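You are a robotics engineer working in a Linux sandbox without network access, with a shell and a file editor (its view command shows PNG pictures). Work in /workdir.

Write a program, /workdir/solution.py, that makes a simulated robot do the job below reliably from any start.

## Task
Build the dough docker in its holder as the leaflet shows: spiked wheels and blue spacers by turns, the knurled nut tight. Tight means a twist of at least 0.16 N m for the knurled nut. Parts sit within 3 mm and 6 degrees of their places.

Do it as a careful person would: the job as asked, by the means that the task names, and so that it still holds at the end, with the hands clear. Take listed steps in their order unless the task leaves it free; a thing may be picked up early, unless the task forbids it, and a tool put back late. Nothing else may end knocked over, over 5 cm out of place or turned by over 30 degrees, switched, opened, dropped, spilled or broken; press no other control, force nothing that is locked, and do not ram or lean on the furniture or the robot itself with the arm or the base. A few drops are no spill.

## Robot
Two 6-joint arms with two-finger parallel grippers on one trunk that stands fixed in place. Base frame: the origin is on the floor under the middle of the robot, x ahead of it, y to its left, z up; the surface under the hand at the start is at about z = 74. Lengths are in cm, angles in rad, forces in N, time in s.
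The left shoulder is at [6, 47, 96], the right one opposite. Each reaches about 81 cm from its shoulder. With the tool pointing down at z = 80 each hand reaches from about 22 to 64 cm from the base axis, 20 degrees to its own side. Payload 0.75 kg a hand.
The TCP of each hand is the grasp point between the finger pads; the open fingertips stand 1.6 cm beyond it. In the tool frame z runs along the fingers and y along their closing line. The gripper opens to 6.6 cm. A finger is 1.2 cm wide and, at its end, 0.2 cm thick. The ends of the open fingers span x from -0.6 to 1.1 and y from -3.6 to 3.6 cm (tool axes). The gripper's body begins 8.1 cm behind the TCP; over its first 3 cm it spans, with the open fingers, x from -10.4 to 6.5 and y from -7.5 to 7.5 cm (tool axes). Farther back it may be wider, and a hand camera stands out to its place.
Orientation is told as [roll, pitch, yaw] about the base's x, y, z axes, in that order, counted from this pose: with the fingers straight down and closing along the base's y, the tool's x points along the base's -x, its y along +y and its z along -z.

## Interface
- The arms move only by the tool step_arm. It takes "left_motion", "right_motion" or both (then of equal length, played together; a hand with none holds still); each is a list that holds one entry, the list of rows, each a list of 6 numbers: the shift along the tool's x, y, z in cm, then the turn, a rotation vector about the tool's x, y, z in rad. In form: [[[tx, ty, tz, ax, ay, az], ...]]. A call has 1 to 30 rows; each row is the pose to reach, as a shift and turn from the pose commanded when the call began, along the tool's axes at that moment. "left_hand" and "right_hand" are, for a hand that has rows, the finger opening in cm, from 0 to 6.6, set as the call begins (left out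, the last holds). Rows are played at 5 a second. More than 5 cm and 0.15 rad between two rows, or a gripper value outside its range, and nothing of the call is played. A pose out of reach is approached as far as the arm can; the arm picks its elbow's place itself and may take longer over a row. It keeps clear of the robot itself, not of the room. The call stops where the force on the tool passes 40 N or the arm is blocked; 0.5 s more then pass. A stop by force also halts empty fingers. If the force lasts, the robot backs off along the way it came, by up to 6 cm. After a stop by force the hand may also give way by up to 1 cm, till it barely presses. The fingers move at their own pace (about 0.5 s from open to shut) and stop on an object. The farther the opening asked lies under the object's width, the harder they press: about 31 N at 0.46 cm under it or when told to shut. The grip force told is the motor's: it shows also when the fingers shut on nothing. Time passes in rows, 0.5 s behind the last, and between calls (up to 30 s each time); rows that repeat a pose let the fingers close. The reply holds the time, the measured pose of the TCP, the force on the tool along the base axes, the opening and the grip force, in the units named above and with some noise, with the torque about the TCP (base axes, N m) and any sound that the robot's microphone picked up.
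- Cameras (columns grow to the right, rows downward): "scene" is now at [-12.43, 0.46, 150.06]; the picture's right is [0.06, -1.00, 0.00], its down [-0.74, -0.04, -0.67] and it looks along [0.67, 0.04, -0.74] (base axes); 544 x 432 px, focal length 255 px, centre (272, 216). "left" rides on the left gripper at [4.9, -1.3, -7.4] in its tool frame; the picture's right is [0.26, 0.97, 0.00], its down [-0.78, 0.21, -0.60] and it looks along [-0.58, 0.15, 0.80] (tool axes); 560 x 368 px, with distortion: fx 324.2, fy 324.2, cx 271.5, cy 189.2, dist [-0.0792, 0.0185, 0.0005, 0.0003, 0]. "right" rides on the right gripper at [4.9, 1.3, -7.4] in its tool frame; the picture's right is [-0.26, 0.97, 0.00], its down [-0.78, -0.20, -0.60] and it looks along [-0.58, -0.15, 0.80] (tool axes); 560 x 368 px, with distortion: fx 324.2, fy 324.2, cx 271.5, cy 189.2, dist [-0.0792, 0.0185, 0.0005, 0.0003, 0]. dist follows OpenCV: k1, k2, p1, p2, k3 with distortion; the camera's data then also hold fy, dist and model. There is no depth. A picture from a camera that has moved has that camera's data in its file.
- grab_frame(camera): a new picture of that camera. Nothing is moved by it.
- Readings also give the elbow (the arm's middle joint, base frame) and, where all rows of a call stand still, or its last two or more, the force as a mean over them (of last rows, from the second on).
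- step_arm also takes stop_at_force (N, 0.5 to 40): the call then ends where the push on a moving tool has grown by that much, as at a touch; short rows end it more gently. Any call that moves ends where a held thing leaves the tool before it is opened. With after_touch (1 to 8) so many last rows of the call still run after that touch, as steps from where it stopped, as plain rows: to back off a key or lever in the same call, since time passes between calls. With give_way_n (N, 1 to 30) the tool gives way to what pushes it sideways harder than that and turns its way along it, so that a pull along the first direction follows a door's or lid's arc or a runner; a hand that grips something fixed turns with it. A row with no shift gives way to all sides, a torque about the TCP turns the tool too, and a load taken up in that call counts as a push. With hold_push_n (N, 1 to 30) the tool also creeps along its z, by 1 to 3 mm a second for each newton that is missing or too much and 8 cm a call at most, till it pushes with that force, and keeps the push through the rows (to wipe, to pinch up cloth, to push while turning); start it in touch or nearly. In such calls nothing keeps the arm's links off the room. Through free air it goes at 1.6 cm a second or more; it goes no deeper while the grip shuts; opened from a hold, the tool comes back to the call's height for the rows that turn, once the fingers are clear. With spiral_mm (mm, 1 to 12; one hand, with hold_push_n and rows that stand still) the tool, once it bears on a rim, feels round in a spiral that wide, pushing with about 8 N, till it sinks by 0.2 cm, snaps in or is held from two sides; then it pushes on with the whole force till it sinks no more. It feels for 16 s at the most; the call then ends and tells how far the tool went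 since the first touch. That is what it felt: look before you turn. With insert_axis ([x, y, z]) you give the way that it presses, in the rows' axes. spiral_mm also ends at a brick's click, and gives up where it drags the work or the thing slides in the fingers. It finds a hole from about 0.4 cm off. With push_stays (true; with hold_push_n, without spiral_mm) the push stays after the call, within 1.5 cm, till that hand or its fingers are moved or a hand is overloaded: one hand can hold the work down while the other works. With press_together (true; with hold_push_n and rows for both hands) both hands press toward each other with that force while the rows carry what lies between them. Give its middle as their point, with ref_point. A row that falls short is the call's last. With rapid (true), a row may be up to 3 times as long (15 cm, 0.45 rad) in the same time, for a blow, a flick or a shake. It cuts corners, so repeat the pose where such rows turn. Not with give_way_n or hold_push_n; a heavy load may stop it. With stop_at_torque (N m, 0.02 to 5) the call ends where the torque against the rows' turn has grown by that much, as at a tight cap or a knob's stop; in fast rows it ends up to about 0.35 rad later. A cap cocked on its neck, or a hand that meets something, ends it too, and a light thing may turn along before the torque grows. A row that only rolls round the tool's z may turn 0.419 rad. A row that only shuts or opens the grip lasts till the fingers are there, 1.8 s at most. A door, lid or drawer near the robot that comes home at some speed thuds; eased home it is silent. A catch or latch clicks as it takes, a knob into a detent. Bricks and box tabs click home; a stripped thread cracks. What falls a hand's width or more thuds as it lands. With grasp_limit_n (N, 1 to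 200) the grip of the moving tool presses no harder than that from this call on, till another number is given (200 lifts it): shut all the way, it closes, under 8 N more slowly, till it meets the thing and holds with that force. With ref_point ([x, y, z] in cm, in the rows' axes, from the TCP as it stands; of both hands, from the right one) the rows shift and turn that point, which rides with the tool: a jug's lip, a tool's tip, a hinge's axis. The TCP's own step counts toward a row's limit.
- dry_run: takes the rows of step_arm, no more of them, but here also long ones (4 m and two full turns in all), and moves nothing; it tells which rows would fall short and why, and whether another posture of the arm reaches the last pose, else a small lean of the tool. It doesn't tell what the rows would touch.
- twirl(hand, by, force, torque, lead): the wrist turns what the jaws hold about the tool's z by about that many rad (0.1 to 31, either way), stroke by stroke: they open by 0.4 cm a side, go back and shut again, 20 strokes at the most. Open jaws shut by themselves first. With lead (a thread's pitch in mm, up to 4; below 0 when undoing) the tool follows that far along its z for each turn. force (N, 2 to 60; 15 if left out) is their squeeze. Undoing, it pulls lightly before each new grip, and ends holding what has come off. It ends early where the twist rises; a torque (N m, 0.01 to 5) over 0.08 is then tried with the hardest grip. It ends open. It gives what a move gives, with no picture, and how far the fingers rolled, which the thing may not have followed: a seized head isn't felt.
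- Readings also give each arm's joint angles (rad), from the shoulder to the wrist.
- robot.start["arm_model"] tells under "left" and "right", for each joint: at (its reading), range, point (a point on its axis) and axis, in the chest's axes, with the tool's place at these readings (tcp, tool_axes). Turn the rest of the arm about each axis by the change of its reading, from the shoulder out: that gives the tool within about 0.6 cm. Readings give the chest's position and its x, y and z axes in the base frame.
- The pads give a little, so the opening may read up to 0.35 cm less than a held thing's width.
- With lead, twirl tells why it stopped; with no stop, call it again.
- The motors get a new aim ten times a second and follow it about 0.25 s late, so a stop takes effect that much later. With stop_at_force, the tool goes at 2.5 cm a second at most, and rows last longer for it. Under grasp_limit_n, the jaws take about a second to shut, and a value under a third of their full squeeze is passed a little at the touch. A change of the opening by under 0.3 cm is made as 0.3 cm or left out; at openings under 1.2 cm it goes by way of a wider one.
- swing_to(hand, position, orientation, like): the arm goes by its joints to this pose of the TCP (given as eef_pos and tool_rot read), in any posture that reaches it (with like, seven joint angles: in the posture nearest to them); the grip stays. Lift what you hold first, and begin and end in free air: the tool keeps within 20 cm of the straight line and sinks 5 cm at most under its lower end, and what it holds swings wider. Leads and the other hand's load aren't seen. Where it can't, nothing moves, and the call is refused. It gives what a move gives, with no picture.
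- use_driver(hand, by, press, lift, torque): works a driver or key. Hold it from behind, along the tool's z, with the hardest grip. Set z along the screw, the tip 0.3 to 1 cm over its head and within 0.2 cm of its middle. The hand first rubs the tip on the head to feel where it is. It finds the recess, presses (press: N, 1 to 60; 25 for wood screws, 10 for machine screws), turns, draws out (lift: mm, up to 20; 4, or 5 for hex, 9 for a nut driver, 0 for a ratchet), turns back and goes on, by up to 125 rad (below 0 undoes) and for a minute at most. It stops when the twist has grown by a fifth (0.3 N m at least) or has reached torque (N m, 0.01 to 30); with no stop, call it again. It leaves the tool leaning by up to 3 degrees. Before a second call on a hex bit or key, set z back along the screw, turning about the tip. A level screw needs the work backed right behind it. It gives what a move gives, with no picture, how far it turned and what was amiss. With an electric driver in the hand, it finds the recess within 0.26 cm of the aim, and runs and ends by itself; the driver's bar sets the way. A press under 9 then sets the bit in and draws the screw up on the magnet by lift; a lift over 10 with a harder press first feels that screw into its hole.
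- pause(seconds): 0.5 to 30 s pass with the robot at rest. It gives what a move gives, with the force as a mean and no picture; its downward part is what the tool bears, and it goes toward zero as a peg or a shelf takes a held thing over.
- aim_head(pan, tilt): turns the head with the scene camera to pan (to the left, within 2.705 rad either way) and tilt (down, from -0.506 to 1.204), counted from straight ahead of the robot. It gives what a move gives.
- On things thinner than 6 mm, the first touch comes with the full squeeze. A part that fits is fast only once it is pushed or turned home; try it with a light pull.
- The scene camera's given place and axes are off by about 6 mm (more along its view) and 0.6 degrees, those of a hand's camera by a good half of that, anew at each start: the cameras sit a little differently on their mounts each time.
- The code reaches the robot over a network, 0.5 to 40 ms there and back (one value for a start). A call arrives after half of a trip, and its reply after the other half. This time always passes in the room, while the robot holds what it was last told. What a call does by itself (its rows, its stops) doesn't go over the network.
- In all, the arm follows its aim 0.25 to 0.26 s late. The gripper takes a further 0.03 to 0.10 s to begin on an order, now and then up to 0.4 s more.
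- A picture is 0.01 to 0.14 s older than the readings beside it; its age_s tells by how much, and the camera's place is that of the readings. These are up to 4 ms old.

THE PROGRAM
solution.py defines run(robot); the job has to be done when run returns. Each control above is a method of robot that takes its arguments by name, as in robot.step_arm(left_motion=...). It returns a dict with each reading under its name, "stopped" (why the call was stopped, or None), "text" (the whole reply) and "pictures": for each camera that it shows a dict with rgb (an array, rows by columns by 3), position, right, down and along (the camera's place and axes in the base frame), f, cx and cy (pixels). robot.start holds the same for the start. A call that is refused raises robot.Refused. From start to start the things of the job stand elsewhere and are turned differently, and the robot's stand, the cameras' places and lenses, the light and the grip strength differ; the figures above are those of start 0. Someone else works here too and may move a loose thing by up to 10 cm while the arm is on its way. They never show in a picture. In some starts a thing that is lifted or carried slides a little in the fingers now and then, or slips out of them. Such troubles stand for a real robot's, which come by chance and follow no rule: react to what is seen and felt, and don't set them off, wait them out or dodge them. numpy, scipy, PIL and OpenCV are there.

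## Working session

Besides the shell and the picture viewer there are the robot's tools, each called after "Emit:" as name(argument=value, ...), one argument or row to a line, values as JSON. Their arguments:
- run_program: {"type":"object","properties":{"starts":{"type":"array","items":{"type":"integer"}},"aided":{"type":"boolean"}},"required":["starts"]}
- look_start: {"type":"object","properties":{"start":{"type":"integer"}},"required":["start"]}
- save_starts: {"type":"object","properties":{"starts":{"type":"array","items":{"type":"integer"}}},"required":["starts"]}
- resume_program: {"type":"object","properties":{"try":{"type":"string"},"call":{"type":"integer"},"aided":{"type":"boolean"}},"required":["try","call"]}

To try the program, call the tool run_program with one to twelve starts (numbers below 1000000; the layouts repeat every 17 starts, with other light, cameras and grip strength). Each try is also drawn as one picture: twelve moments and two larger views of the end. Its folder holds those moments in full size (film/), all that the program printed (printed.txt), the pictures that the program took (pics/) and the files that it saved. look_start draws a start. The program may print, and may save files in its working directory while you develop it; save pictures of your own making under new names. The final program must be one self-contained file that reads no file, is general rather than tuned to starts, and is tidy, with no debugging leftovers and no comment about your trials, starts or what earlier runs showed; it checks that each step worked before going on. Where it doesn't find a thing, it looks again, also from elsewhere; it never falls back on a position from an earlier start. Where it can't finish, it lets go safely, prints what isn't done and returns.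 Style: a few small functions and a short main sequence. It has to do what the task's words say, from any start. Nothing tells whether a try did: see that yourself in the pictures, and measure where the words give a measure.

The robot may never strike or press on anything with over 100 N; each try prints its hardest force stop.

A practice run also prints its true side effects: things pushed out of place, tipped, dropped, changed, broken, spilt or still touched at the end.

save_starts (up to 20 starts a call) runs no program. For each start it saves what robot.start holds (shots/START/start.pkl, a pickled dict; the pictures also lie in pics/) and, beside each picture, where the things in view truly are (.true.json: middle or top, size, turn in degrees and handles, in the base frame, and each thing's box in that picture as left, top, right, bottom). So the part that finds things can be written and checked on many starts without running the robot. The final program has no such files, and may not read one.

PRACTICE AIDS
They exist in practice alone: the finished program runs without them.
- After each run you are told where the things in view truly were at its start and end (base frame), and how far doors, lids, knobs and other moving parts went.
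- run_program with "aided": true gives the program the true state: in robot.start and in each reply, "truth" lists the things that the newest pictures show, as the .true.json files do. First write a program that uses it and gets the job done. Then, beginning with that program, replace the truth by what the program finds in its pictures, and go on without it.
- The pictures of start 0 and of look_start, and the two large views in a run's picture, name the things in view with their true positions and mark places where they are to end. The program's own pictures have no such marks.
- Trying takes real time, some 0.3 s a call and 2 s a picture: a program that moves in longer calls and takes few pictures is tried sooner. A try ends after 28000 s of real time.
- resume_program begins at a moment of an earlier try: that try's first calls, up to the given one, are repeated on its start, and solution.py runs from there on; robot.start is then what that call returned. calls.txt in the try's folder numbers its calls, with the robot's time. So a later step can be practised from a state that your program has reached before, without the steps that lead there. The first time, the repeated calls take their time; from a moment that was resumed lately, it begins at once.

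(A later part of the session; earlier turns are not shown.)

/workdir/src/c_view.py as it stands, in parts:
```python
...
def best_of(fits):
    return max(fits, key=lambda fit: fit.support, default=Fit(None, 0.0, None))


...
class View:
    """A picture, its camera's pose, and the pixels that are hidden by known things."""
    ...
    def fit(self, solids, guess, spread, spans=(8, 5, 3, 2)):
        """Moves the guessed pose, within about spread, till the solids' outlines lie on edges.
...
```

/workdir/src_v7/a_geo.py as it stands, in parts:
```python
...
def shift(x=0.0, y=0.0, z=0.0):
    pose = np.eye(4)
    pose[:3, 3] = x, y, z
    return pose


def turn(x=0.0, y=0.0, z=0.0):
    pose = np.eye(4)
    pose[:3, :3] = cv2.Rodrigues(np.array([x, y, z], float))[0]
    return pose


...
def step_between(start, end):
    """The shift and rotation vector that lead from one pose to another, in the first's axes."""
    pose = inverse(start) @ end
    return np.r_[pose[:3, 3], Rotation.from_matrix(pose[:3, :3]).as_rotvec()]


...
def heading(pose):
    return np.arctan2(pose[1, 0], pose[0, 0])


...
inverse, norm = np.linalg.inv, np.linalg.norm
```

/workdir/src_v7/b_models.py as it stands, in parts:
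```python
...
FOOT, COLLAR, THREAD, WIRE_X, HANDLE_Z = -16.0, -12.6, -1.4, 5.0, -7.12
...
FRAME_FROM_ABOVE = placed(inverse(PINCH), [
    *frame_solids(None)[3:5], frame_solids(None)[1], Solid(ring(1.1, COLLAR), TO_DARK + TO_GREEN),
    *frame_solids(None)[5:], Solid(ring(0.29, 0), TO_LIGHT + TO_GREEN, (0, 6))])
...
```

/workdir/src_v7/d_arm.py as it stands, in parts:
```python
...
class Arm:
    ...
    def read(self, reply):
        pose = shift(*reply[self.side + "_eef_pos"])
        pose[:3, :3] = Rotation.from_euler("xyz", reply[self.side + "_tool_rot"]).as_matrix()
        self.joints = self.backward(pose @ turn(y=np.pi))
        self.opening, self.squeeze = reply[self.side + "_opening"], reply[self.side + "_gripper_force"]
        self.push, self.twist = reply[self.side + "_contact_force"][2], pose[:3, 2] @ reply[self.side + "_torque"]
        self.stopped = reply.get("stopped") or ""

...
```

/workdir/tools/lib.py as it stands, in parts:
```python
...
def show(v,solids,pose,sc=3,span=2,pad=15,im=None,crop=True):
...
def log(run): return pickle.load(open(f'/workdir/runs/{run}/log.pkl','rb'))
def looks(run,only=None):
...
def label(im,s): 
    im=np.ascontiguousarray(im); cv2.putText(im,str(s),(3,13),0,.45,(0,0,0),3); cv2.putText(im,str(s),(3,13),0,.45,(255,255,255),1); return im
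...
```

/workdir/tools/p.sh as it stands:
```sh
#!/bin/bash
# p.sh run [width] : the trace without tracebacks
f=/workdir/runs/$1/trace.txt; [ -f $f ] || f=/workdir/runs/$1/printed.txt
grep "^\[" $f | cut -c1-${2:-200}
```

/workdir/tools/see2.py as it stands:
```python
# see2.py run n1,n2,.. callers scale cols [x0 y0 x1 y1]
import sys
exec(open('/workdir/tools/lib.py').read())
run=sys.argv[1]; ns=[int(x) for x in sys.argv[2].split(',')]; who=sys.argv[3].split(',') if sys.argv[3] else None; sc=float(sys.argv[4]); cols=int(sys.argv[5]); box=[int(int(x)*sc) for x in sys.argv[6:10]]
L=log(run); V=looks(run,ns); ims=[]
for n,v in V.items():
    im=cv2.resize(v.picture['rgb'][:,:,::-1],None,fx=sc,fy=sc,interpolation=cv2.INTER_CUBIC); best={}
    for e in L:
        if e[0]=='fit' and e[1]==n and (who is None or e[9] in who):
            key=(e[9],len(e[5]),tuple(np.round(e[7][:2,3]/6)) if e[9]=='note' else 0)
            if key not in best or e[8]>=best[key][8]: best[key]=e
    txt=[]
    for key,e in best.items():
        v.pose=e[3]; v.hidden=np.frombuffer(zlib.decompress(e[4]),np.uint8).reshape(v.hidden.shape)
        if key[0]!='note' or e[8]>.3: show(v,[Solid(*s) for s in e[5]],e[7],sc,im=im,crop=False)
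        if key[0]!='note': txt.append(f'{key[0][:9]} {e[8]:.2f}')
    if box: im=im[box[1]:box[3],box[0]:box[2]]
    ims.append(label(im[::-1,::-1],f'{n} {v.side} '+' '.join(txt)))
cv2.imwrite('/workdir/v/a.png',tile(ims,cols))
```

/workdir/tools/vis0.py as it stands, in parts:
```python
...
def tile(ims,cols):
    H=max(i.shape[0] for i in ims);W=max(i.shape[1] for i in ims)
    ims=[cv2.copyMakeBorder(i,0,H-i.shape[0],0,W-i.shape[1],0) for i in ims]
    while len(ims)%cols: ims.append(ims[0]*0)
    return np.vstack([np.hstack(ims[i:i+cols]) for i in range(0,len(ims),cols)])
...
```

```bash
cd /workdir; tools/p.sh 051_start124 260 | awk '/hand_over/{f=1} f' | head -42; python3 - <<'E'
import sys
exec(open('/workdir/tools/lib.py').read())
print([(e[1],e[2][0]) for e in log('051_start124') if e[0]=='look'][:40])
E
```

```text
[86 181s]   hand_over 0.2 [28.86 16.64 94.34] ([29.9, 16.3, 93.9], 120.0, 6)
[86 181s] == mark hand_over
[91 200s]   sight_frame {3: 1.0, 4: 0.89, 8: 0.67} [-3.11 -6.38  9.59 -9.92  1.8   6.61] in hand [-0.    0.21 -0.62 -9.24  1.47  6.54] seat [47.01 13.56 91.45] ([42.9, 7.9, 92.8], -92.0, 6)
[93 203s] SETBACK the frame is not to be seen over the holder @ attempt>set_frame>insert>sight_frame
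[95 212s]   locate_holder [46.37  6.1 ] -97.1 true ([46.4, 5.5, 79.4], -98.0, 0)
[97 218s]   learn_from_holder True {4: 1.0}
[97 218s]   calibrate right [46.32  6.04] -97.0 true ([46.4, 5.5, 79.4], -98.0, 0)
[97 218s]   search True {'spacer': 4, 'wheel': 5, 'nut': 1}
[97 218s] == mark bring_holder
[100 231s]   sight_frame {3: 1.0, 4: 0.82, 8: 0.66} [-3.55 -5.77 10.53 -6.22  4.22  7.77] in hand [-0.14 -0.    0.01 -7.1   3.59  7.33] seat [47.05 13.52 91.38] ([43.0, 7.6, 92.9], -90.0, 8)
[102 234s]   sight_frame {3: 0.88, 4: 0.71, 8: 0.55} [-2.51  0.01  4.01  2.84 -1.25 -5.78] in hand [-0.08 -0.77 -0.82 -4.07  2.11  2.01] seat [47.12 13.6  91.41] ([45.3, 7.4, 87.8], -104.0, 5)
[104 238s]   sight_frame {3: 1.0, 4: 0.78, 8: 0.61} [-3.5  -0.4   5.   -1.63  0.88 -0.44] in hand [-0.11 -0.62 -0.67 -5.43  2.47  1.28] seat [47.04 13.56 91.24] ([46.3, 7.8, 88.2], -99.0, 9)
[111 248s]   sight_frame {3: 1.0, 4: 0.76, 8: 0.47} [-0.35 -1.34  0.29 -8.07 -1.03 -0.12] in hand [ -0.01  -0.3   -1.21 -14.09   1.38   0.9 ] seat [47.14 13.54 91.09] ([46.2, 5.1, 83.9], -98.0, 9)
[111 248s]   is_seated True None
[117 258s]   find_tip [45.67 15.03 91.47] off [-1.57  1.54  0.27] score 0.19
[117 258s] SETBACK the axle's tip is not where it should be @ attempt>set_frame>sight_tip
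[119 261s]   locate_holder [46.36  6.06] -97.2 true ([46.4, 5.5, 79.4], -98.0, 0)
[121 266s]   learn_from_holder True {4: 0.79}
[121 266s]   calibrate left [46.31  6.12] -96.9 true ([46.4, 5.5, 79.4], -98.0, 0)
[234 515s]   search False {'spacer': 4, 'nut': 1, 'wheel': 5}
[239 524s]   find_tip [47.21 13.57 91.2 ] off [0. 0. 0.] score 0.0
[239 524s] SETBACK the axle's tip is not where it should be @ attempt>set_frame>sight_tip
[241 528s]   locate_holder [46.34  6.08] -97.1 true ([46.4, 5.5, 79.4], -98.0, 0)
[243 531s]   learn_from_holder True {4: 0.71}
[243 531s]   calibrate left [46.41  6.13] -97.0 true ([46.4, 5.5, 79.4], -98.0, 0)
[359 756s]   search False {'spacer': 4, 'wheel': 5, 'nut': 1}
[363 760s]   find_tip [47.79 15.09 91.58] off [0.47 1.51 0.38] score 0.14
[363 760s] SETBACK the axle's tip is not where it should be @ attempt>set_frame>sight_tip
[365 763s]   locate_holder [46.35  6.09] -97.1 true ([46.4, 5.5, 79.4], -98.0, 0)
[367 767s]   learn_from_holder True {4: 0.72}
[367 767s]   calibrate left [46.41  6.02] -97.1 true ([46.4, 5.5, 79.4], -98.0, 0)
[465 967s]   search False {'wheel': 5, 'nut': 1, 'spacer': 4}
[469 971s]   find_tip [47.33 13.46 91.2 ] off [0. 0. 0.] score 0.0
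[469 971s] SETBACK the axle's tip is not where it should be @ attempt>set_frame>sight_tip
[471 976s]   locate_holder [46.38  6.1 ] -97.1 true ([46.4, 5.5, 79.4], -98.0, 0)
[473 980s]   learn_from_holder True {4: 0.72}
[473 980s]   calibrate left [46.54  6.05] -97.0 true ([46.4, 5.5, 79.4], -98.0, 0)
[572 1185s]   search False {'wheel': 5, 'spacer': 4, 'nut': 1}
[577 1193s]   find_tip [47.45 13.49 91.2 ] off [0. 0. 0.] score 0.0
[577 1193s] SETBACK the axle's tip is not where it should be @ attempt>set_frame>sight_tip
[579 1197s]   locate_holder [46.4   6.08] -97.1 true ([46.4, 5.5, 79.4], -98.0, 0)
[581 1201s]   learn_from_holder True {4: 0.7}
[(3, 'l'), (5, 'r'), (8, 'l'), (10, 'l'), (13, 'l'), (16, 'r'), (19, 'r'), (21, 'r'), (24, 'l'), (41, 'l'), (43, 'l'), (60, 'l'), (63, 'r'), (74, 'l'), (76, 'l'), (91, 'l'), (93, 'l'), (97, 'r'), (100, 'l'), (102, 'l'), (104, 'l'), (111, 'l'), (115, 'l'), (117, 'l'), (121, 'l'), (123, 'l'), (125, 'l'), (128, 'r'), (131, 'l'), (134, 'r'), (137, 'l'), (140, 'r'), (142, 'r'), (145, 'l'), (147, 'l'), (150, 'r'), (152, 'r'), (154, 'r'), (156, 'r'), (159, 'l')]
```

```bash
cd /workdir; python3 tools/see2.py 051_start124 91,93,104,111,117,121 sight_frame 1.15 3; grep -A0 "^\[1[01][0-9]" runs/051_start124/trace.txt | cut -c1-200 | head -20; python3 - <<'E'
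exec(open('/workdir/tools/lib.py').read())
for e in log('051_start124'):
    if e[0]=='call' and 103<e[1]<116 and e[2]=='step_arm':
        r=e[4]; t=[x for x in r.get('truth',[]) if 'frame' in x['name']]
        print(e[1],r['left_eef_pos'],r['left_contact_force'],r['left_opening'],r['left_gripper_force'],[(x['centre'],x['yaw'],x['tilt']) for x in t])
E
```

```text
[100 231s]   sight_frame {3: 1.0, 4: 0.82, 8: 0.66} [-3.55 -5.77 10.53 -6.22  4.22  7.77] in hand [-0.14 -0.    0.01 -7.1   3.59  7.33] seat [47.05 13.52 91.38] ([43.0, 7.6, 92.9], -90.0, 8)
[102 234s]   sight_frame {3: 0.88, 4: 0.71, 8: 0.55} [-2.51  0.01  4.01  2.84 -1.25 -5.78] in hand [-0.08 -0.77 -0.82 -4.07  2.11  2.01] seat [47.12 13.6  91.41] ([45.3, 7.4, 87.8], -104.0, 5)
[104 238s]   sight_frame {3: 1.0, 4: 0.78, 8: 0.61} [-3.5  -0.4   5.   -1.63  0.88 -0.44] in hand [-0.11 -0.62 -0.67 -5.43  2.47  1.28] seat [47.04 13.56 91.24] ([46.3, 7.8, 88.2], -99.0, 9)
[111 248s]   sight_frame {3: 1.0, 4: 0.76, 8: 0.47} [-0.35 -1.34  0.29 -8.07 -1.03 -0.12] in hand [ -0.01  -0.3   -1.21 -14.09   1.38   0.9 ] seat [47.14 13.54 91.09] ([46.2, 5.1, 83.9], -98.0, 9)
[111 248s]   is_seated True None
[117 258s]   find_tip [45.67 15.03 91.47] off [-1.57  1.54  0.27] score 0.19
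[117 258s] SETBACK the axle's tip is not where it should be @ attempt>set_frame>sight_tip
[119 261s]   locate_holder [46.36  6.06] -97.2 true ([46.4, 5.5, 79.4], -98.0, 0)
105 [47.51, 11.8, 94.3] [1.3, -0.7, -0.8] 1.01 14.5 [([46.2, 4.2, 87.9], -98.0, 5)]
106 [47.35, 11.96, 93.11] [0.3, -0.5, -0.3] 1.01 14.6 [([46.0, 4.3, 86.7], -98.0, 6)]
107 [47.31, 11.94, 92.58] [0.4, -0.5, -0.1] 1.01 14.8 [([46.0, 4.4, 86.2], -98.0, 6)]
108 [47.2, 12.06, 91.3] [1.1, -0.3, 0.1] 1.01 15.0 [([45.9, 4.5, 84.9], -98.0, 6)]
109 [47.22, 13.24, 90.87] [3.0, -2.7, -0.6] 1.01 14.8 [([45.9, 5.6, 84.5], -98.0, 6)]
110 [47.62, 12.15, 90.8] [-2.2, 3.9, 3.9] 0.99 14.9 [([46.2, 5.1, 83.9], -98.0, 9)]
112 [47.11, 11.62, 90.46] [-2.7, 2.6, 0.0] 2.79 0.1 [([46.6, 5.0, 83.8], -102.0, 16)]
113 [45.91, 12.21, 94.56] [0.9, -1.1, -2.3] 2.79 0.1 [([46.6, 5.0, 83.8], -102.0, 16)]
114 [41.55, 11.11, 96.27] [-2.9, 4.3, -1.4] 2.79 0.1 [([46.6, 5.0, 83.8], -102.0, 16)]
```

View /workdir/v/a.png

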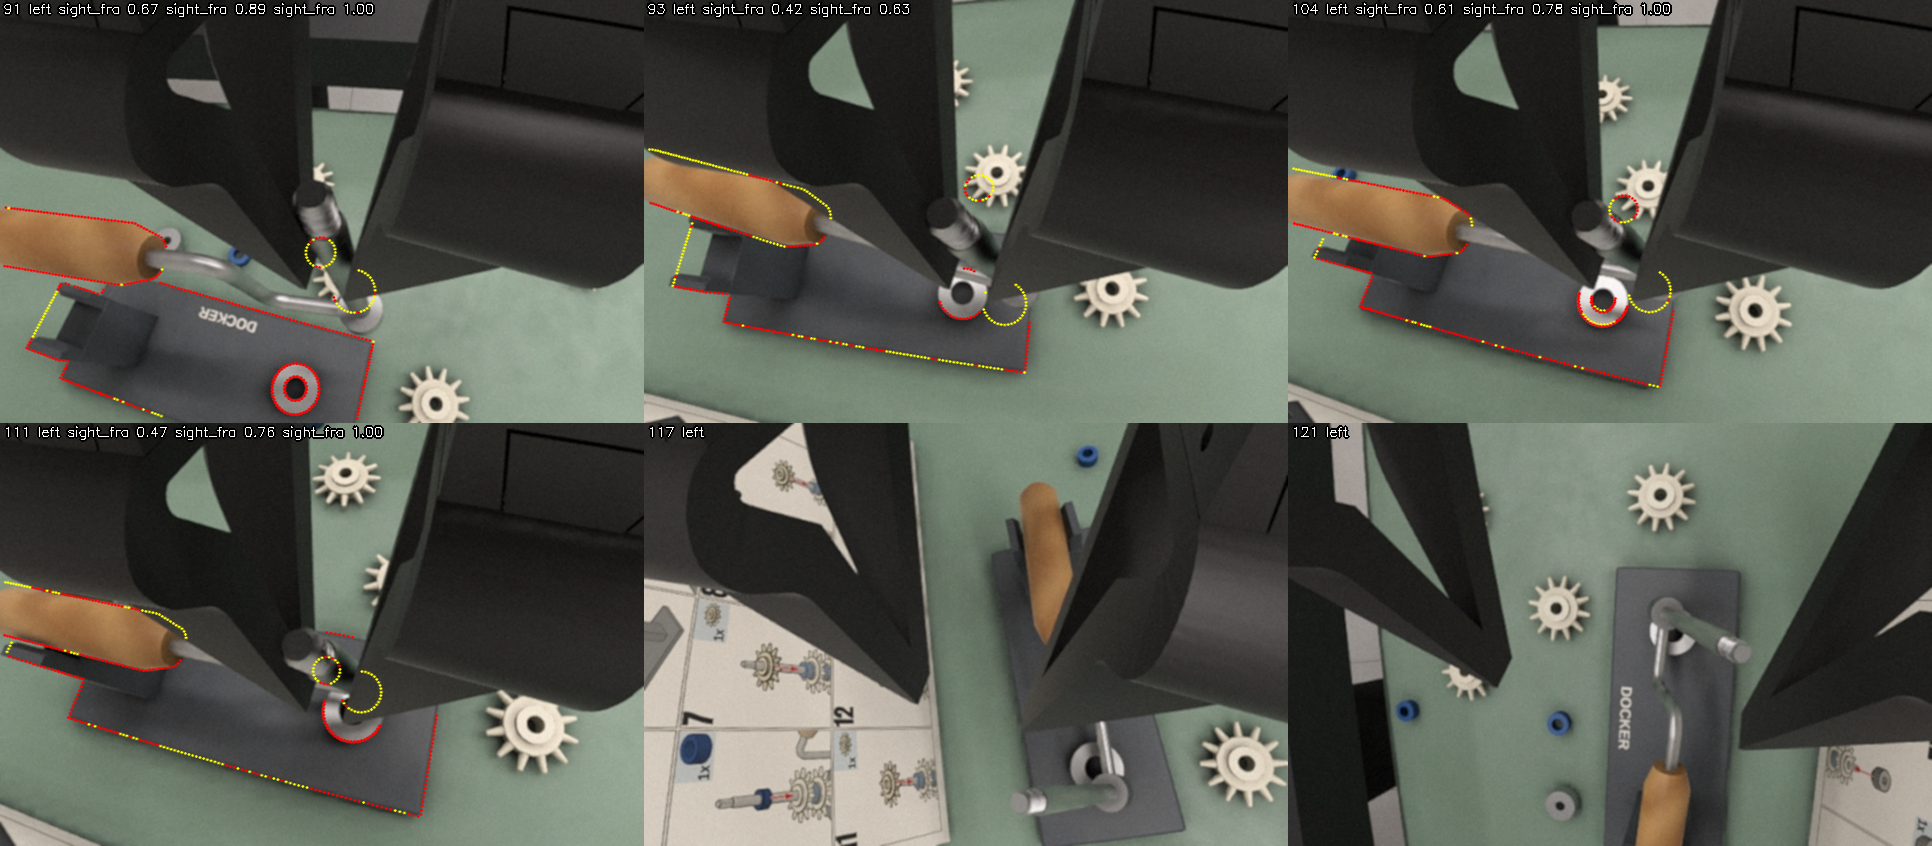

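```bash
cd /workdir; cat > tools/t60.py <<'E'
import sys
exec(open('/workdir/tools/lib.py').read())
R=[]
for d in sorted(glob.glob('/workdir/runs/04[235]_start*')+glob.glob('/workdir/runs/05*_start*')):
    run=d.split('/')[-1]
    try: L=log(run)
    except Exception: continue
    ns=sorted({e[1] for e in L if e[0]=='fit' and e[9]=='sight_frame'}); calls={e[1]:e for e in L if e[0]=='call'}
    out=[]
    for n in ns:
        e=calls[n]; side=e[3]['camera']; r=e[4]; t=[x for x in r.get('truth',[]) if 'frame' in x['name']]
        s=max(x[8] for x in L if x[0]=='fit' and x[1]==n and len(x[5])==8)
        out.append(f"{r[side+'_opening']:.2f}/{t[0]['tilt'] if t else '?'}/{s:.2f}")
    if ns: R.append((r[side+'_gripper_force'],run,side,' '.join(out)))
for r in sorted(R): print(*r)
E
python3 tools/t60.py | cut -c1-170
```

```text
Traceback (most recent call last):
  File "/workdir/tools/t60.py", line 13, in <module>
    out.append(f"{r[side+'_opening']:.2f}/{t[0]['tilt'] if t else '?'}/{s:.2f}")
                  ~^^^^^^^^^^^^^^^^^
KeyError: 'left_opening'
```

```bash
cd /workdir; sed -i "s/e=calls\[n\]; side=e\[3\]\['camera'\]; r=e\[4\]; t=\[x for x in r.get/e=calls[n]; side=e[3]['camera']; r=calls[n-1][4]; t=[x for x in e[4].get/" tools/t60.py; python3 tools/t60.py | cut -c1-170
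```

```text
13.4 043_start35 left 0.98/3/0.87 0.98/1/0.85 0.98/1/0.76
14.2 043_start39 left 0.99/4/0.85 0.99/1/0.84 0.97/1/0.72
14.9 051_start124 left 0.99/6/0.67 1.03/6/0.42 0.99/8/0.66 0.99/5/0.55 1.01/9/0.61 0.99/9/0.47
15.7 043_start43 left 0.97/4/0.90 0.97/1/0.82 0.97/1/0.79
15.9 042_start39 left 0.94/5/0.88 0.94/0/0.91 0.94/1/0.85
16.0 043_start5 left 0.96/2/0.89 0.96/0/0.75 0.96/1/0.73
16.2 042_start35 left 0.95/3/0.82 0.95/1/0.87 0.98/1/0.71
16.6 042_start34 left 0.96/2/0.89 0.96/1/0.88 0.96/1/0.78
17.2 051_start137 left 0.94/2/0.88 0.94/0/0.82 0.98/0/0.70
17.3 051_start177 left 0.96/3/0.88 0.96/0/0.93 0.96/1/0.83
17.4 043_start34 left 0.96/4/0.89 0.96/1/0.88 0.96/1/0.84
17.5 045_start51 left 0.95/4/0.86 0.95/1/0.90 0.95/1/0.74
17.8 045_start40 left 0.97/3/0.85 0.97/0/0.85 0.97/0/0.67
18.0 051_start123 left 0.97/3/0.90 0.97/1/0.90 0.97/1/0.76
18.1 045_start54 left 0.96/3/0.86 0.96/0/0.89 0.96/1/0.91 0.94/2/0.88
19.5 043_start46 left 0.96/3/0.88 0.96/1/0.90 0.94/1/0.73
19.6 051_start149 left 0.95/3/0.87 0.95/1/0.76 0.95/1/0.76
19.8 042_start46 left 0.96/3/0.90 0.96/1/0.94 0.94/0/0.80
19.9 043_start38 left 0.95/3/0.85 0.95/0/0.86 0.95/1/0.69
20.0 051_start115 left 0.96/2/0.86 0.96/3/0.91 0.96/0/0.84 0.92/1/0.56
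20.1 043_start50 left 0.94/3/0.85 0.94/0/0.83 0.94/1/0.71
20.2 042_start50 left 0.94/3/0.86 0.94/2/0.87 0.94/1/0.79
20.5 045_start55 left 0.96/4/0.86 0.96/0/0.92 0.94/0/0.84
20.8 042_start37 left 0.94/2/0.86 0.94/0/0.93 0.94/1/0.79
21.2 051_start119 left 0.95/2/0.93 0.95/0/0.91 0.94/1/0.76
21.6 045_start53 left 0.95/3/0.92 0.95/1/0.91 0.92/1/0.77
21.7 051_start120 left 0.94/3/0.87 0.94/1/0.86 0.93/1/0.80 0.93/1/0.92 0.93/1/0.80
22.6 045_start56 left 0.93/5/0.71 0.93/2/0.75 0.96/5/0.73 0.93/5/0.70 0.93/2/0.67
23.0 043_start42 left 0.95/2/0.83 0.95/1/0.83 0.94/1/0.78
23.1 045_start44 left 0.94/2/0.89 0.94/0/0.90 0.94/0/0.70
23.8 042_start49 left 0.92/3/0.91 0.92/1/0.91 0.92/1/0.92 0.92/2/0.83
23.9 045_start59 left 0.95/3/0.87 0.95/0/0.83 0.92/1/0.82
24.1 042_start36 left 0.94/3/0.92 0.94/0/0.89 0.94/0/0.89 0.93/3/0.49 0.91/2/0.52 0.93/3/0.72 0.93/0/0.73 0.93/1/0.75 0.94/1/0.47 0.93/1/0.50 0.93/7/0.75 0.93/0/0.73 0.94
24.1 043_start36 left 0.94/2/0.85 0.94/0/0.86 0.93/1/0.82
24.1 045_start60 left 0.94/2/0.91 0.94/1/0.91 0.92/1/0.84
24.2 043_start44 left 0.94/2/0.92 0.94/0/0.93 0.94/0/0.69
24.2 051_start134 left 0.94/5/0.86 0.94/1/0.83 0.94/0/0.80
24.2 051_start52 left 0.95/1/0.63 0.95/0/0.71 0.95/1/0.86
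24.3 045_start52 left 0.95/1/0.63 0.95/0/0.56 0.92/0/0.77
24.3 045_start58 left 0.94/2/0.89 0.94/1/0.83 0.94/1/0.80
24.4 051_start153 left 0.93/2/0.92 0.93/1/0.91 0.93/1/0.85
24.6 042_start41 left 0.95/2/0.88 0.95/0/0.84 0.95/0/0.73
24.8 042_start45 left 0.93/1/0.92 0.93/0/0.85 0.96/1/0.81
24.9 045_start57 left 0.94/2/0.92 0.94/0/0.89 0.94/2/0.74
25.1 051_start160 left 0.94/3/0.95 0.94/0/0.92 0.94/1/0.83
```

```bash
cd /workdir; cat > tools/t61.py <<'E'
import sys
exec(open('/workdir/tools/lib.py').read())
run,a,b,name=sys.argv[1],int(sys.argv[2]),int(sys.argv[3]),sys.argv[4]
for e in log(run):
    if e[0]=='call' and a<=e[1]<=b and e[2]=='step_arm':
        s='left' if 'left_motion' in e[3] else 'right'
        r=e[4]; t=[x for x in r.get('truth',[]) if name in x['name']]; t.sort(key=lambda x:norm(np.array(x['centre'])-r[s+'_eef_pos']))
        print(e[1],s[0],len(e[3][s+'_motion'][0]),e[3].get(s+'_hand',''),r[s+'_eef_pos'],r[s+'_contact_force'],r[s+'_opening'],r[s+'_gripper_force'],[(x['centre'],x['yaw'],x['tilt']) for x in t[:1]],(r.get('stopped') or '')[:40])
E
python3 tools/t61.py 051_start124 72 92 frame; grep "^\[7[0-9] \|^\[8[0-9] " runs/051_start124/trace.txt | cut -c1-200; python3 tools/see2.py 051_start124 74,76,91 sight_frame 1.15 3; cp v/a.png v/b.png; grep -h sight_frame runs/043_start39/trace.txt runs/045_start56/trace.txt | cut -c1-220
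```

```text
72 r 28  [29.67, 16.62, 95.93] [-1.0, -3.9, -0.6] 2.5 21.1 [([29.9, 16.6, 94.7], 119.0, 4)] 
73 l 10  [37.31, 5.95, 108.54] [-3.9, 5.0, -2.9] 6.55 0.1 [([29.9, 16.7, 94.7], 119.0, 4)] 
75 l 4  [33.73, 12.61, 107.98] [1.9, -3.0, 1.5] 6.55 0.0 [([29.9, 16.7, 94.7], 119.0, 4)] 
77 l 5  [34.48, 8.24, 104.21] [-2.5, 4.0, -1.8] 6.55 0.1 [([29.9, 16.7, 94.7], 119.0, 4)] 
78 l 3 2.8 [34.33, 7.83, 102.89] [2.4, -3.3, 2.2] 2.75 0.0 [([29.9, 16.7, 94.7], 119.0, 4)] 
79 l 2 2.8 [33.95, 7.82, 101.52] [3.3, -5.0, 1.1] 2.75 0.1 [([29.9, 16.7, 94.7], 119.0, 4)] 
80 l 3  [33.57, 7.98, 100.04] [0.2, 0.0, 0.1] 2.75 0.0 [([29.9, 16.7, 94.7], 119.0, 4)] 
81 l 2  [33.62, 7.93, 100.05] [-0.8, 1.0, -0.8] 2.75 0.2 [([29.9, 16.7, 94.7], 119.0, 4)] 
82 l 2  [33.6, 7.85, 100.04] [0.0, 0.2, -0.2] 2.75 0.0 [([29.9, 16.7, 94.7], 119.0, 4)] 
83 l 4 0.25 [33.6, 7.82, 100.05] [-1.4, 1.2, 0.0] 0.94 14.1 [([29.9, 16.8, 94.7], 119.0, 4)] 
84 r 4 6.6 [29.58, 16.79, 96.07] [-0.8, -2.7, 1.4] 6.59 0.2 [([29.9, 16.3, 93.9], 120.0, 6)] 
85 r 5  [26.71, 13.72, 96.61] [0.5, 4.3, -1.2] 6.59 0.1 [([29.9, 16.3, 93.9], 120.0, 6)] 
86 r 4  [23.16, 10.81, 96.91] [-0.5, 2.6, -2.6] 6.59 0.0 [([29.9, 16.3, 93.9], 120.0, 6)] 
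87 r 30  [41.38, -34.38, 114.86] [2.2, 3.0, 0.4] 6.59 0.0 [([29.9, 16.3, 93.9], 120.0, 6)] 
88 r 18  [33.4, -42.11, 100.94] [-0.1, -0.2, 1.0] 6.59 0.1 [([29.9, 16.3, 93.9], 120.0, 6)] 
89 l 30  [43.24, 15.29, 99.68] [4.1, -3.6, 0.4] 0.99 15.2 [([43.0, 7.9, 92.8], -92.0, 6)] 
90 l 1  [43.22, 15.29, 99.69] [2.6, -4.0, -0.2] 0.99 14.5 [([42.9, 7.9, 92.8], -92.0, 6)] 
92 l 5  [46.72, 14.83, 95.67] [1.1, -1.1, -0.4] 1.03 15.8 [([44.9, 8.0, 88.4], -106.0, 6)] 
[70 157s]   shut_on 2.6 2.5 21.5
[76 168s]   find_tip [ 33.34   8.83 102.45] off [-0.71 -0.29 -0.39] score 0.7
[82 175s]   land [-0.13  0.08  0.05] [0.0, 0.2, -0.2] [(2.85, 2.2), (1.48, 1.1), (0.0, 0.1), (0.01, -0.8)]
[83 177s]   shut_on 1.0 0.94 14.1
[86 181s]   hand_over 0.2 [28.86 16.64 94.34] ([29.9, 16.3, 93.9], 120.0, 6)
[86 181s] == mark hand_over
[90 192s]   sight_frame {3: 1.0, 4: 0.99, 8: 0.85} [-4.2  -3.32  9.77  1.98  3.75  4.8 ] in hand [ 0.06 -0.16 -0.    2.97  3.38  5.38] seat [44.93 11.97 91.25] ([42.7, 6.6, 92.4], -88.0, 4)
[92 194s]   sight_frame {3: 1.0, 4: 0.98, 8: 0.84} [-3.23 -0.06  5.17  0.12  0.24  0.  ] in hand [ 0.06 -0.14 -0.02  2.81  3.36  5.28] seat [44.99 11.97 91.26] ([45.4, 6.0, 88.4], -93.0, 1)
[99 204s]   sight_frame {3: 1.0, 4: 1.0, 8: 0.72} [ 0.43  0.26 -0.56  0.78 -2.26 -0.6 ] in hand [ 0.08  0.08 -0.4   4.05  0.81  4.46] seat [44.99 11.96 91.26] ([45.3, 2.9, 83.3], -92.0, 1)
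[138 289s]   sight_frame {3: 1.0, 4: 0.9, 8: 0.71} [-3.31 -5.73 10.23 -6.27  1.85  9.21] in hand [-0.08  0.11  0.12 -5.75  1.41  8.98] seat [46.77 15.65 91.37] ([43.3, 9.8, 93.2], -85.0, 5)
[140 292s]   sight_frame {3: 1.0, 4: 0.83, 8: 0.75} [-2.42  0.41  4.89  3.52 -1.94  1.12] in hand [ 0.   -0.46 -0.34 -1.95  0.04 10.1 ] seat [46.74 15.61 91.22] ([46.7, 9.0, 88.6], -94.0, 2)
[147 302s]   sight_frame {3: 0.93, 4: 0.91, 8: 0.73} [-0.44 -0.4   0.88 -3.11  1.68 -0.14] in hand [ 0.08 -0.38 -0.39 -6.11  1.94  9.84] seat [46.77 15.51 91.11] ([46.5, 6.5, 84.1], -95.0, 5)
[150 306s]   sight_frame {3: 1.0, 4: 0.84, 8: 0.7} [-3.56 -0.94  5.17 -5.52  2.48 -0.81] in hand [-0.16  0.02  0.03 -7.19  2.23  9.27] seat [46.76 15.6  91.2 ] ([46.3, 9.4, 88.0], -95.0, 5)
[157 316s]   sight_frame {3: 0.97, 4: 0.84, 8: 0.67} [ 0.38 -0.54 -0.45 -1.15 -2.54  1.35] in hand [ 0.02 -0.09 -0.25 -7.93 -0.63 10.44] seat [46.77 15.54 91.17] ([46.3, 6.3, 83.4], -93.0, 2)
```

View /workdir/v/b.png

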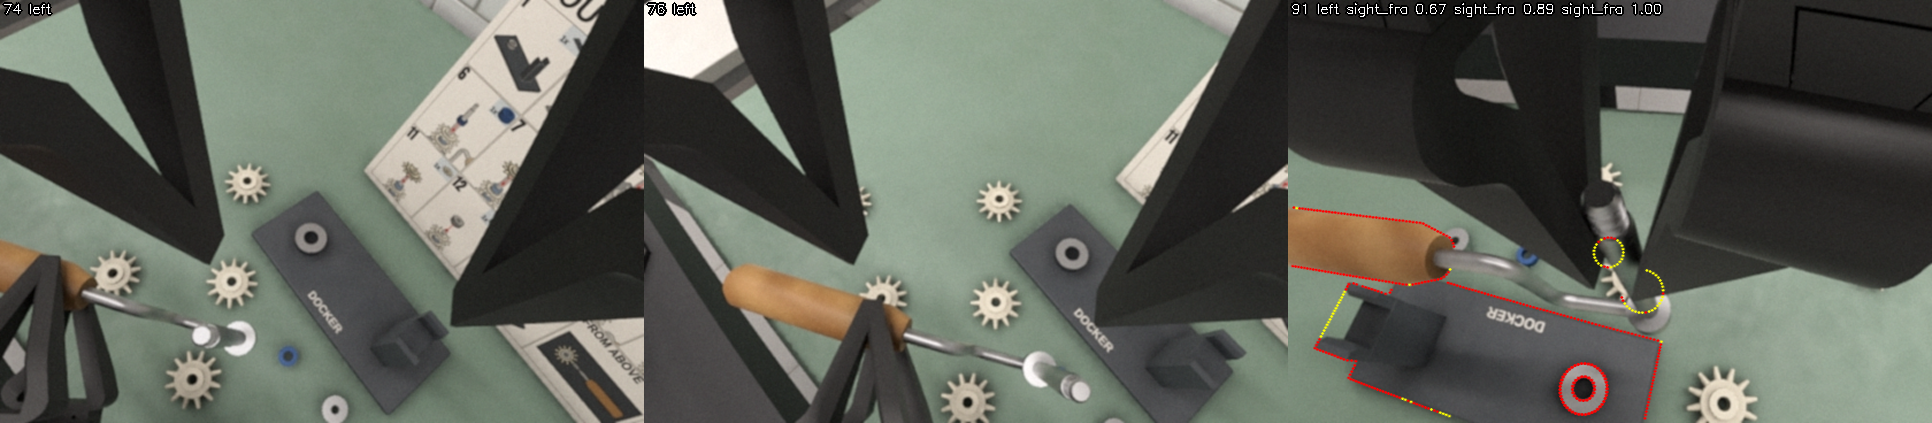

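```bash
cd /workdir; python3 tools/see2.py 043_start39 90,92,99 sight_frame 2.2 3 160 90 460 290; cp v/a.png v/b.png; python3 tools/see2.py 045_start56 138,140,157 sight_frame 2.2 3 160 90 460 290; cp v/a.png v/c.png; python3 tools/see2.py 051_start124 91,100,102 sight_frame 2.2 3 160 90 460 290; python3 -c "
import cv2,numpy as np
a=np.vstack([cv2.imread(f'/workdir/v/{n}.png') for n in 'bca']); cv2.imwrite('/workdir/v/a.png',np.uint8(255*(a/255)**.7))"
```

```text
(no output)
```

View /workdir/v/a.png

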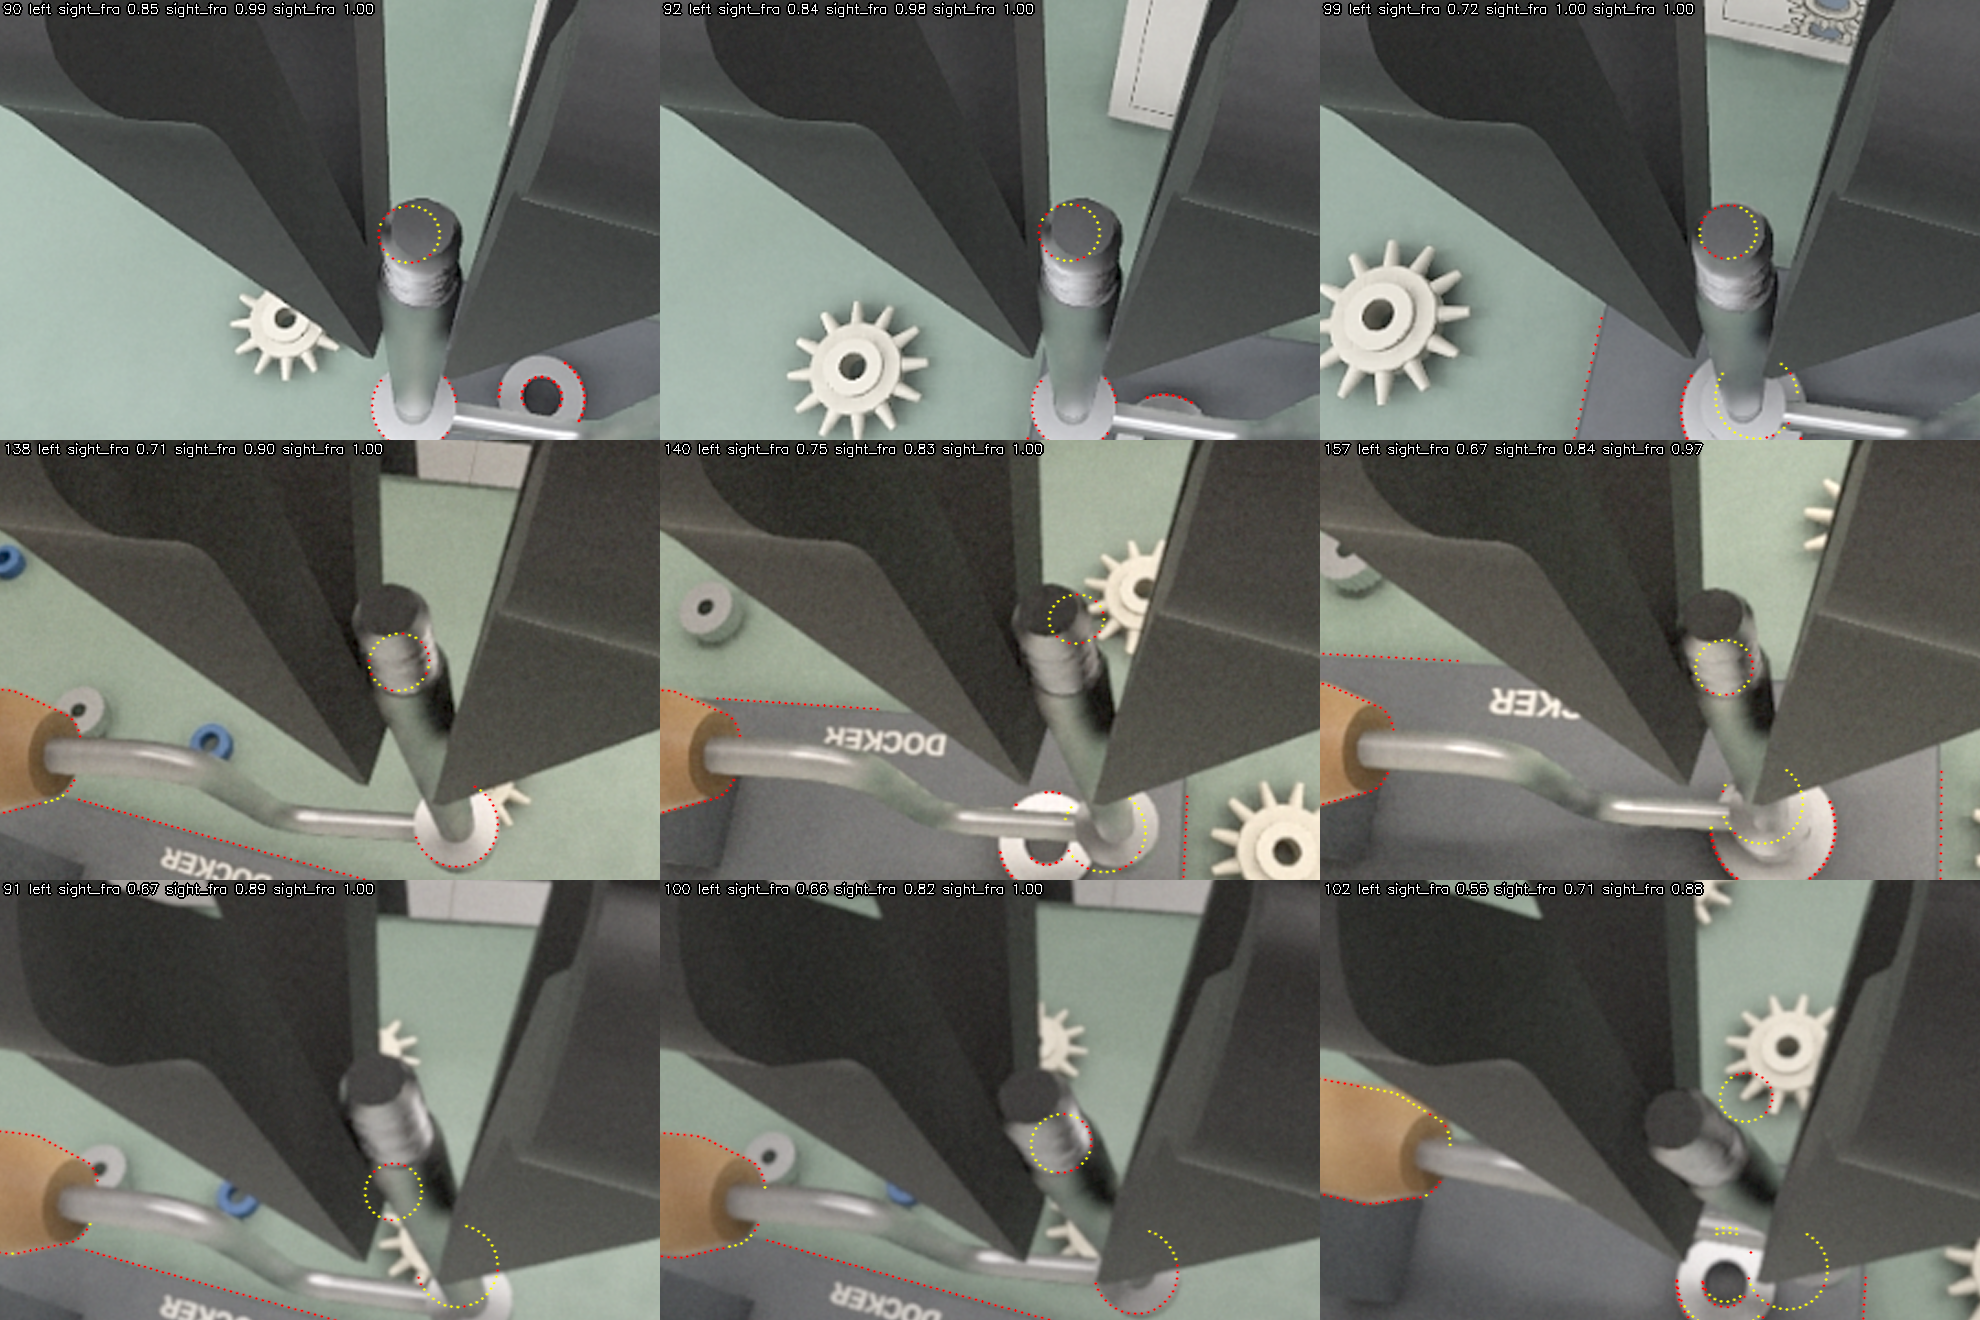

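```bash
cd /workdir; cat > tools/t62.py <<'E'
import sys
exec(open('/workdir/tools/lib.py').read())
R=[]
for d in sorted(glob.glob('/workdir/runs/04[0-5]_start*')+glob.glob('/workdir/runs/05*_start*')):
    run=d.split('/')[-1]
    try: L=log(run)
    except Exception: continue
    ns=sorted({e[1] for e in L if e[0]=='fit' and e[9]=='sight_frame'}); lk={e[1]:e for e in L if e[0]=='look'}
    out=[]
    for n in ns[:5]:
        f=max((x for x in L if x[0]=='fit' and x[1]==n and len(x[5])==8),key=lambda x:x[8]); tcp=lk[n][6]
        h=inverse(tcp)@f[7]; out.append(f'{f[8]:.2f}')
    if ns: R.append((int(run.split('start')[1])%17,run,lk[n][2],'handle along tool y %+.0f'%h[1,0],'holder yaw %.0f'%np.degrees(heading(f[7])),'camera dir %.0f'%np.degrees(heading(tcp)),tcp[:2,3].round(),' '.join(out)))
for r in sorted(R,key=lambda r:r[:2]): print(*r)
E
python3 tools/t62.py | cut -c1-170
```

```text
0 042_start34 left handle along tool y -1 holder yaw -74 camera dir -165 [49. 18.] 0.89 0.88 0.78
0 043_start34 left handle along tool y +1 holder yaw -75 camera dir 17 [48. 18.] 0.89 0.88 0.84
0 045_start51 left handle along tool y +1 holder yaw -70 camera dir 21 [47. 16.] 0.86 0.90 0.74
0 051_start119 left handle along tool y +1 holder yaw -81 camera dir 9 [50. 19.] 0.93 0.91 0.76
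0 051_start153 left handle along tool y -1 holder yaw -81 camera dir -171 [50. 18.] 0.92 0.91 0.85
1 040_start18 left handle along tool y +1 holder yaw 103 camera dir -171 [38.  3.] 0.81 0.80 0.69
1 042_start35 left handle along tool y -1 holder yaw 95 camera dir 6 [35.  1.] 0.82 0.87 0.71
1 043_start35 left handle along tool y +1 holder yaw 102 camera dir -169 [37.  3.] 0.87 0.85 0.76
1 045_start52 left handle along tool y -1 holder yaw 102 camera dir 10 [36.  2.] 0.63 0.56 0.77
1 051_start120 left handle along tool y -1 holder yaw 104 camera dir 1 [36.  2.] 0.87 0.86 0.80 0.92 0.80
1 051_start137 left handle along tool y -1 holder yaw 104 camera dir 9 [37.  2.] 0.88 0.82 0.70
1 051_start52 left handle along tool y -1 holder yaw 98 camera dir 7 [36.  2.] 0.63 0.71 0.86
2 040_start19 left handle along tool y -1 holder yaw -88 camera dir -180 [39.  9.] 0.86 0.88 0.82
2 042_start36 left handle along tool y +1 holder yaw -97 camera dir 6 [38. 12.] 0.92 0.89 0.89 0.49 0.52
2 043_start36 left handle along tool y -1 holder yaw -89 camera dir -179 [39.  9.] 0.85 0.86 0.82
2 045_start53 left handle along tool y -1 holder yaw -89 camera dir -180 [39.  9.] 0.92 0.91 0.77
3 042_start37 left handle along tool y -1 holder yaw -76 camera dir -166 [47. 14.] 0.86 0.93 0.79
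3 045_start54 left handle along tool y -1 holder yaw -67 camera dir -158 [45. 10.] 0.86 0.89 0.91 0.88
4 040_start4 left handle along tool y -1 holder yaw -66 camera dir -156 [46. 11.] 0.89 0.88 0.78
4 043_start38 left handle along tool y -1 holder yaw -65 camera dir -154 [45. 11.] 0.85 0.86 0.69
4 045_start55 left handle along tool y -1 holder yaw -71 camera dir -161 [47. 13.] 0.86 0.92 0.84
4 051_start123 left handle along tool y -1 holder yaw -65 camera dir -154 [46. 10.] 0.90 0.90 0.76
5 040_start5 left handle along tool y +1 holder yaw -80 camera dir 5 [41.  6.] 0.81 0.74 0.62 0.74 0.66
5 042_start39 left handle along tool y +1 holder yaw -80 camera dir -0 [40.  8.] 0.88 0.91 0.85
5 043_start39 left handle along tool y -1 holder yaw -92 camera dir 172 [45. 12.] 0.85 0.84 0.72
5 043_start5 left handle along tool y +1 holder yaw -80 camera dir 8 [41.  6.] 0.89 0.75 0.73
5 045_start56 left handle along tool y +1 holder yaw -92 camera dir -12 [46. 16.] 0.71 0.75 0.73 0.70 0.67
5 051_start124 left handle along tool y +1 holder yaw -98 camera dir -9 [48. 17.] 0.67 0.42 0.66 0.55 0.61
6 045_start40 left handle along tool y -1 holder yaw -52 camera dir -142 [43.  6.] 0.85 0.85 0.67
6 045_start57 left handle along tool y +1 holder yaw -74 camera dir 17 [51. 20.] 0.92 0.89 0.74
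7 040_start24 left handle along tool y +1 holder yaw -95 camera dir -4 [44.  7.] 0.94 0.94 0.83
7 042_start41 left handle along tool y +1 holder yaw -93 camera dir -4 [45.  7.] 0.88 0.84 0.73
7 045_start58 left handle along tool y +1 holder yaw -93 camera dir -5 [44.  7.] 0.89 0.83 0.80
7 051_start160 left handle along tool y +1 holder yaw -94 camera dir -4 [44.  7.] 0.95 0.92 0.83
7 051_start177 left handle along tool y +1 holder yaw -95 camera dir -3 [44.  7.] 0.88 0.93 0.83
8 040_start8 left handle along tool y +1 holder yaw -79 camera dir 12 [38.  4.] 0.79 0.81 0.72
8 043_start42 left handle along tool y +1 holder yaw -79 camera dir 11 [38.  4.] 0.83 0.83 0.78
8 045_start59 left handle along tool y +1 holder yaw -78 camera dir 11 [38.  4.] 0.87 0.83 0.82
9 040_start9 left handle along tool y +1 holder yaw -5 camera dir 84 [39.  7.] 0.88 0.88 0.80
9 043_start43 left handle along tool y +1 holder yaw -15 camera dir 75 [42.  8.] 0.90 0.82 0.79
9 045_start60 left handle along tool y +1 holder yaw -5 camera dir 86 [40.  7.] 0.91 0.91 0.84
10 043_start44 left handle along tool y -1 holder yaw -1 camera dir -92 [30.  3.] 0.92 0.93 0.69
10 045_start44 left handle along tool y -1 holder yaw -3 camera dir -95 [30.  4.] 0.89 0.90 0.70
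11 040_start28 left handle along tool y -1 holder yaw 114 camera dir 21 [44.  9.] 0.86 0.80 0.77 0.80 0.74
11 042_start45 left handle along tool y +1 holder yaw 106 camera dir -163 [44.  9.] 0.92 0.85 0.81
12 042_start46 left handle along tool y -1 holder yaw -61 camera dir -150 [40.  6.] 0.90 0.94 0.80
12 043_start46 left handle along tool y -1 holder yaw -61 camera dir -149 [40.  6.] 0.88 0.90 0.73
13 040_start13 left handle along tool y -1 holder yaw 80 camera dir -11 [33. -2.] 0.86 0.84 0.80
13 051_start115 left handle along tool y -1 holder yaw 48 camera dir -31 [31. -3.] 0.86 0.91 0.84 0.56
13 051_start149 left handle along tool y -1 holder yaw 78 camera dir -13 [34. -2.] 0.87 0.76 0.76
14 040_start14 left handle along tool y -1 holder yaw 106 camera dir 13 [39.  6.] 0.93 0.85 0.80 0.93 0.73
15 040_start15 left handle along tool y +1 holder yaw -104 camera dir -14 [40.  5.] 0.94 0.89 0.78
15 042_start49 left handle along tool y +1 holder yaw -103 camera dir -14 [39.  5.] 0.91 0.91 0.92 0.83
15 051_start134 left handle along tool y +1 holder yaw -104 camera dir -15 [40.  6.] 0.86 0.83 0.80
16 040_start33 left handle along tool y +1 holder yaw -63 camera dir 28 [40.  5.] 0.89 0.89 0.81
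16 042_start50 left handle along tool y -1 holder yaw -71 camera dir -161 [41.  8.] 0.86 0.87 0.79
16 043_start50 left handle along tool y -1 holder yaw -63 camera dir -153 [41.  6.] 0.85 0.83 0.71
```

```bash
cd /workdir; python3 - <<'E'
exec(open('/workdir/tools/lib.py').read())
L=log('051_start124'); e=[e for e in L if e[0]=='look' and e[1]==102][0]; print([t for t in e[8] if 'frame' in t['name']])
E
cat > tools/t63.py <<'E'
# offline refit of the frame in the hand
import sys
exec(open('/workdir/tools/lib.py').read())
SP=[0.08, 0.25, 0.3, 0.05, 0.012, 0.1]
def cases(runs):
    for run in runs:
        L=log(run); ns=sorted({e[1] for e in L if e[0]=='fit' and e[9]=='sight_frame'})[:6]; V=looks(run,ns)
        for n in ns:
            F=[x for x in L if x[0]=='fit' and x[1]==n and len(x[5])==8]; v=V[n]; v=View(v.picture,v.pose); v.tcp=V[n].tcp; v.truth=V[n].truth; v.opening=V[n].opening
            if len(F)==70: yield run,n,v,F[34][6],max(F,key=lambda x:x[8])
if __name__=='__main__':
    ims=[]
    for run,n,v,pinch,e in cases(sys.argv[1:]):
        H=shift(z=HANDLE_Z+2.3)
        f=best_of(v.fit(FRAME_FROM_ABOVE,e[7]@H@turn(x=a)@inverse(H)@turn(y=b),SP,(8,5,3,2)) for a in np.linspace(-.16,.16,9) for b in (-.05,0,.05))
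        t=[t for t in v.truth if 'frame' in t['name']][0]; tl=lambda p:np.degrees(np.arccos(p[2,2])).round()
        print(run,n,'%.2f > %.2f'%(e[8],f.support),'tilt',tl(e[7]),tl(f.pose),'true',t['tilt'],step_between(e[7],f.pose)*(1,1,1,57,57,57))
        im=show(v,FRAME_FROM_ABOVE,f.pose,2,crop=False)[180:580,320:920][::-1,::-1]; ims.append(label(np.uint8(255*(im/255)**.7),f'{n} {f.support:.2f}'))
    cv2.imwrite('/workdir/v/a.png',tile(ims[:12],3))
E
python3 tools/t63.py 051_start124 045_start56
```

```text
[{'name': 'docker frame', 'centre': [45.3, 7.4, 87.8], 'size': [20.1, 2.6, 16.0], 'yaw': -104.0, 'tilt': 5, 'foot_top_z': [79.1, 96.5]}]
051_start124 91 0.67 > 0.79 tilt 10.0 5.0 true 6 [ 0.02 -0.66  0.53  8.56  2.55 -0.46]
051_start124 93 0.42 > 0.44 tilt 9.0 11.0 true 6 [-0.   -0.28 -0.07  1.47  0.41  0.47]
051_start124 100 0.66 > 0.75 tilt 8.0 7.0 true 8 [ 0.04 -0.26 -0.07  1.53  0.39  0.6 ]
051_start124 102 0.55 > 0.62 tilt 3.0 3.0 true 5 [-0.01 -0.17  0.27  0.24  1.84  0.55]
051_start124 104 0.61 > 0.61 tilt 2.0 5.0 true 9 [-0.06 -0.64 -0.17  6.79 -0.35  0.31]
051_start124 111 0.47 > 0.54 tilt 8.0 18.0 true 9 [ 0.03  0.77 -0.03 -9.63  0.68  0.21]
045_start56 138 0.71 > 0.92 tilt 7.0 5.0 true 5 [ 0.1  -0.43  0.03  2.51  0.64  1.03]
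045_start56 140 0.75 > 0.79 tilt 4.0 2.0 true 2 [ 0.05  0.12  0.46 -1.23  2.07  0.01]
045_start56 147 0.73 > 0.83 tilt 4.0 4.0 true 5 [-0.04  0.04  0.52  0.37  1.84 -0.24]
045_start56 150 0.70 > 0.77 tilt 6.0 5.0 true 5 [ 0.03 -0.21  0.1   1.31  0.31  0.53]
045_start56 157 0.67 > 0.78 tilt 3.0 2.0 true 2 [ 0.03 -0.27  0.43  3.3   1.65 -0.05]
```

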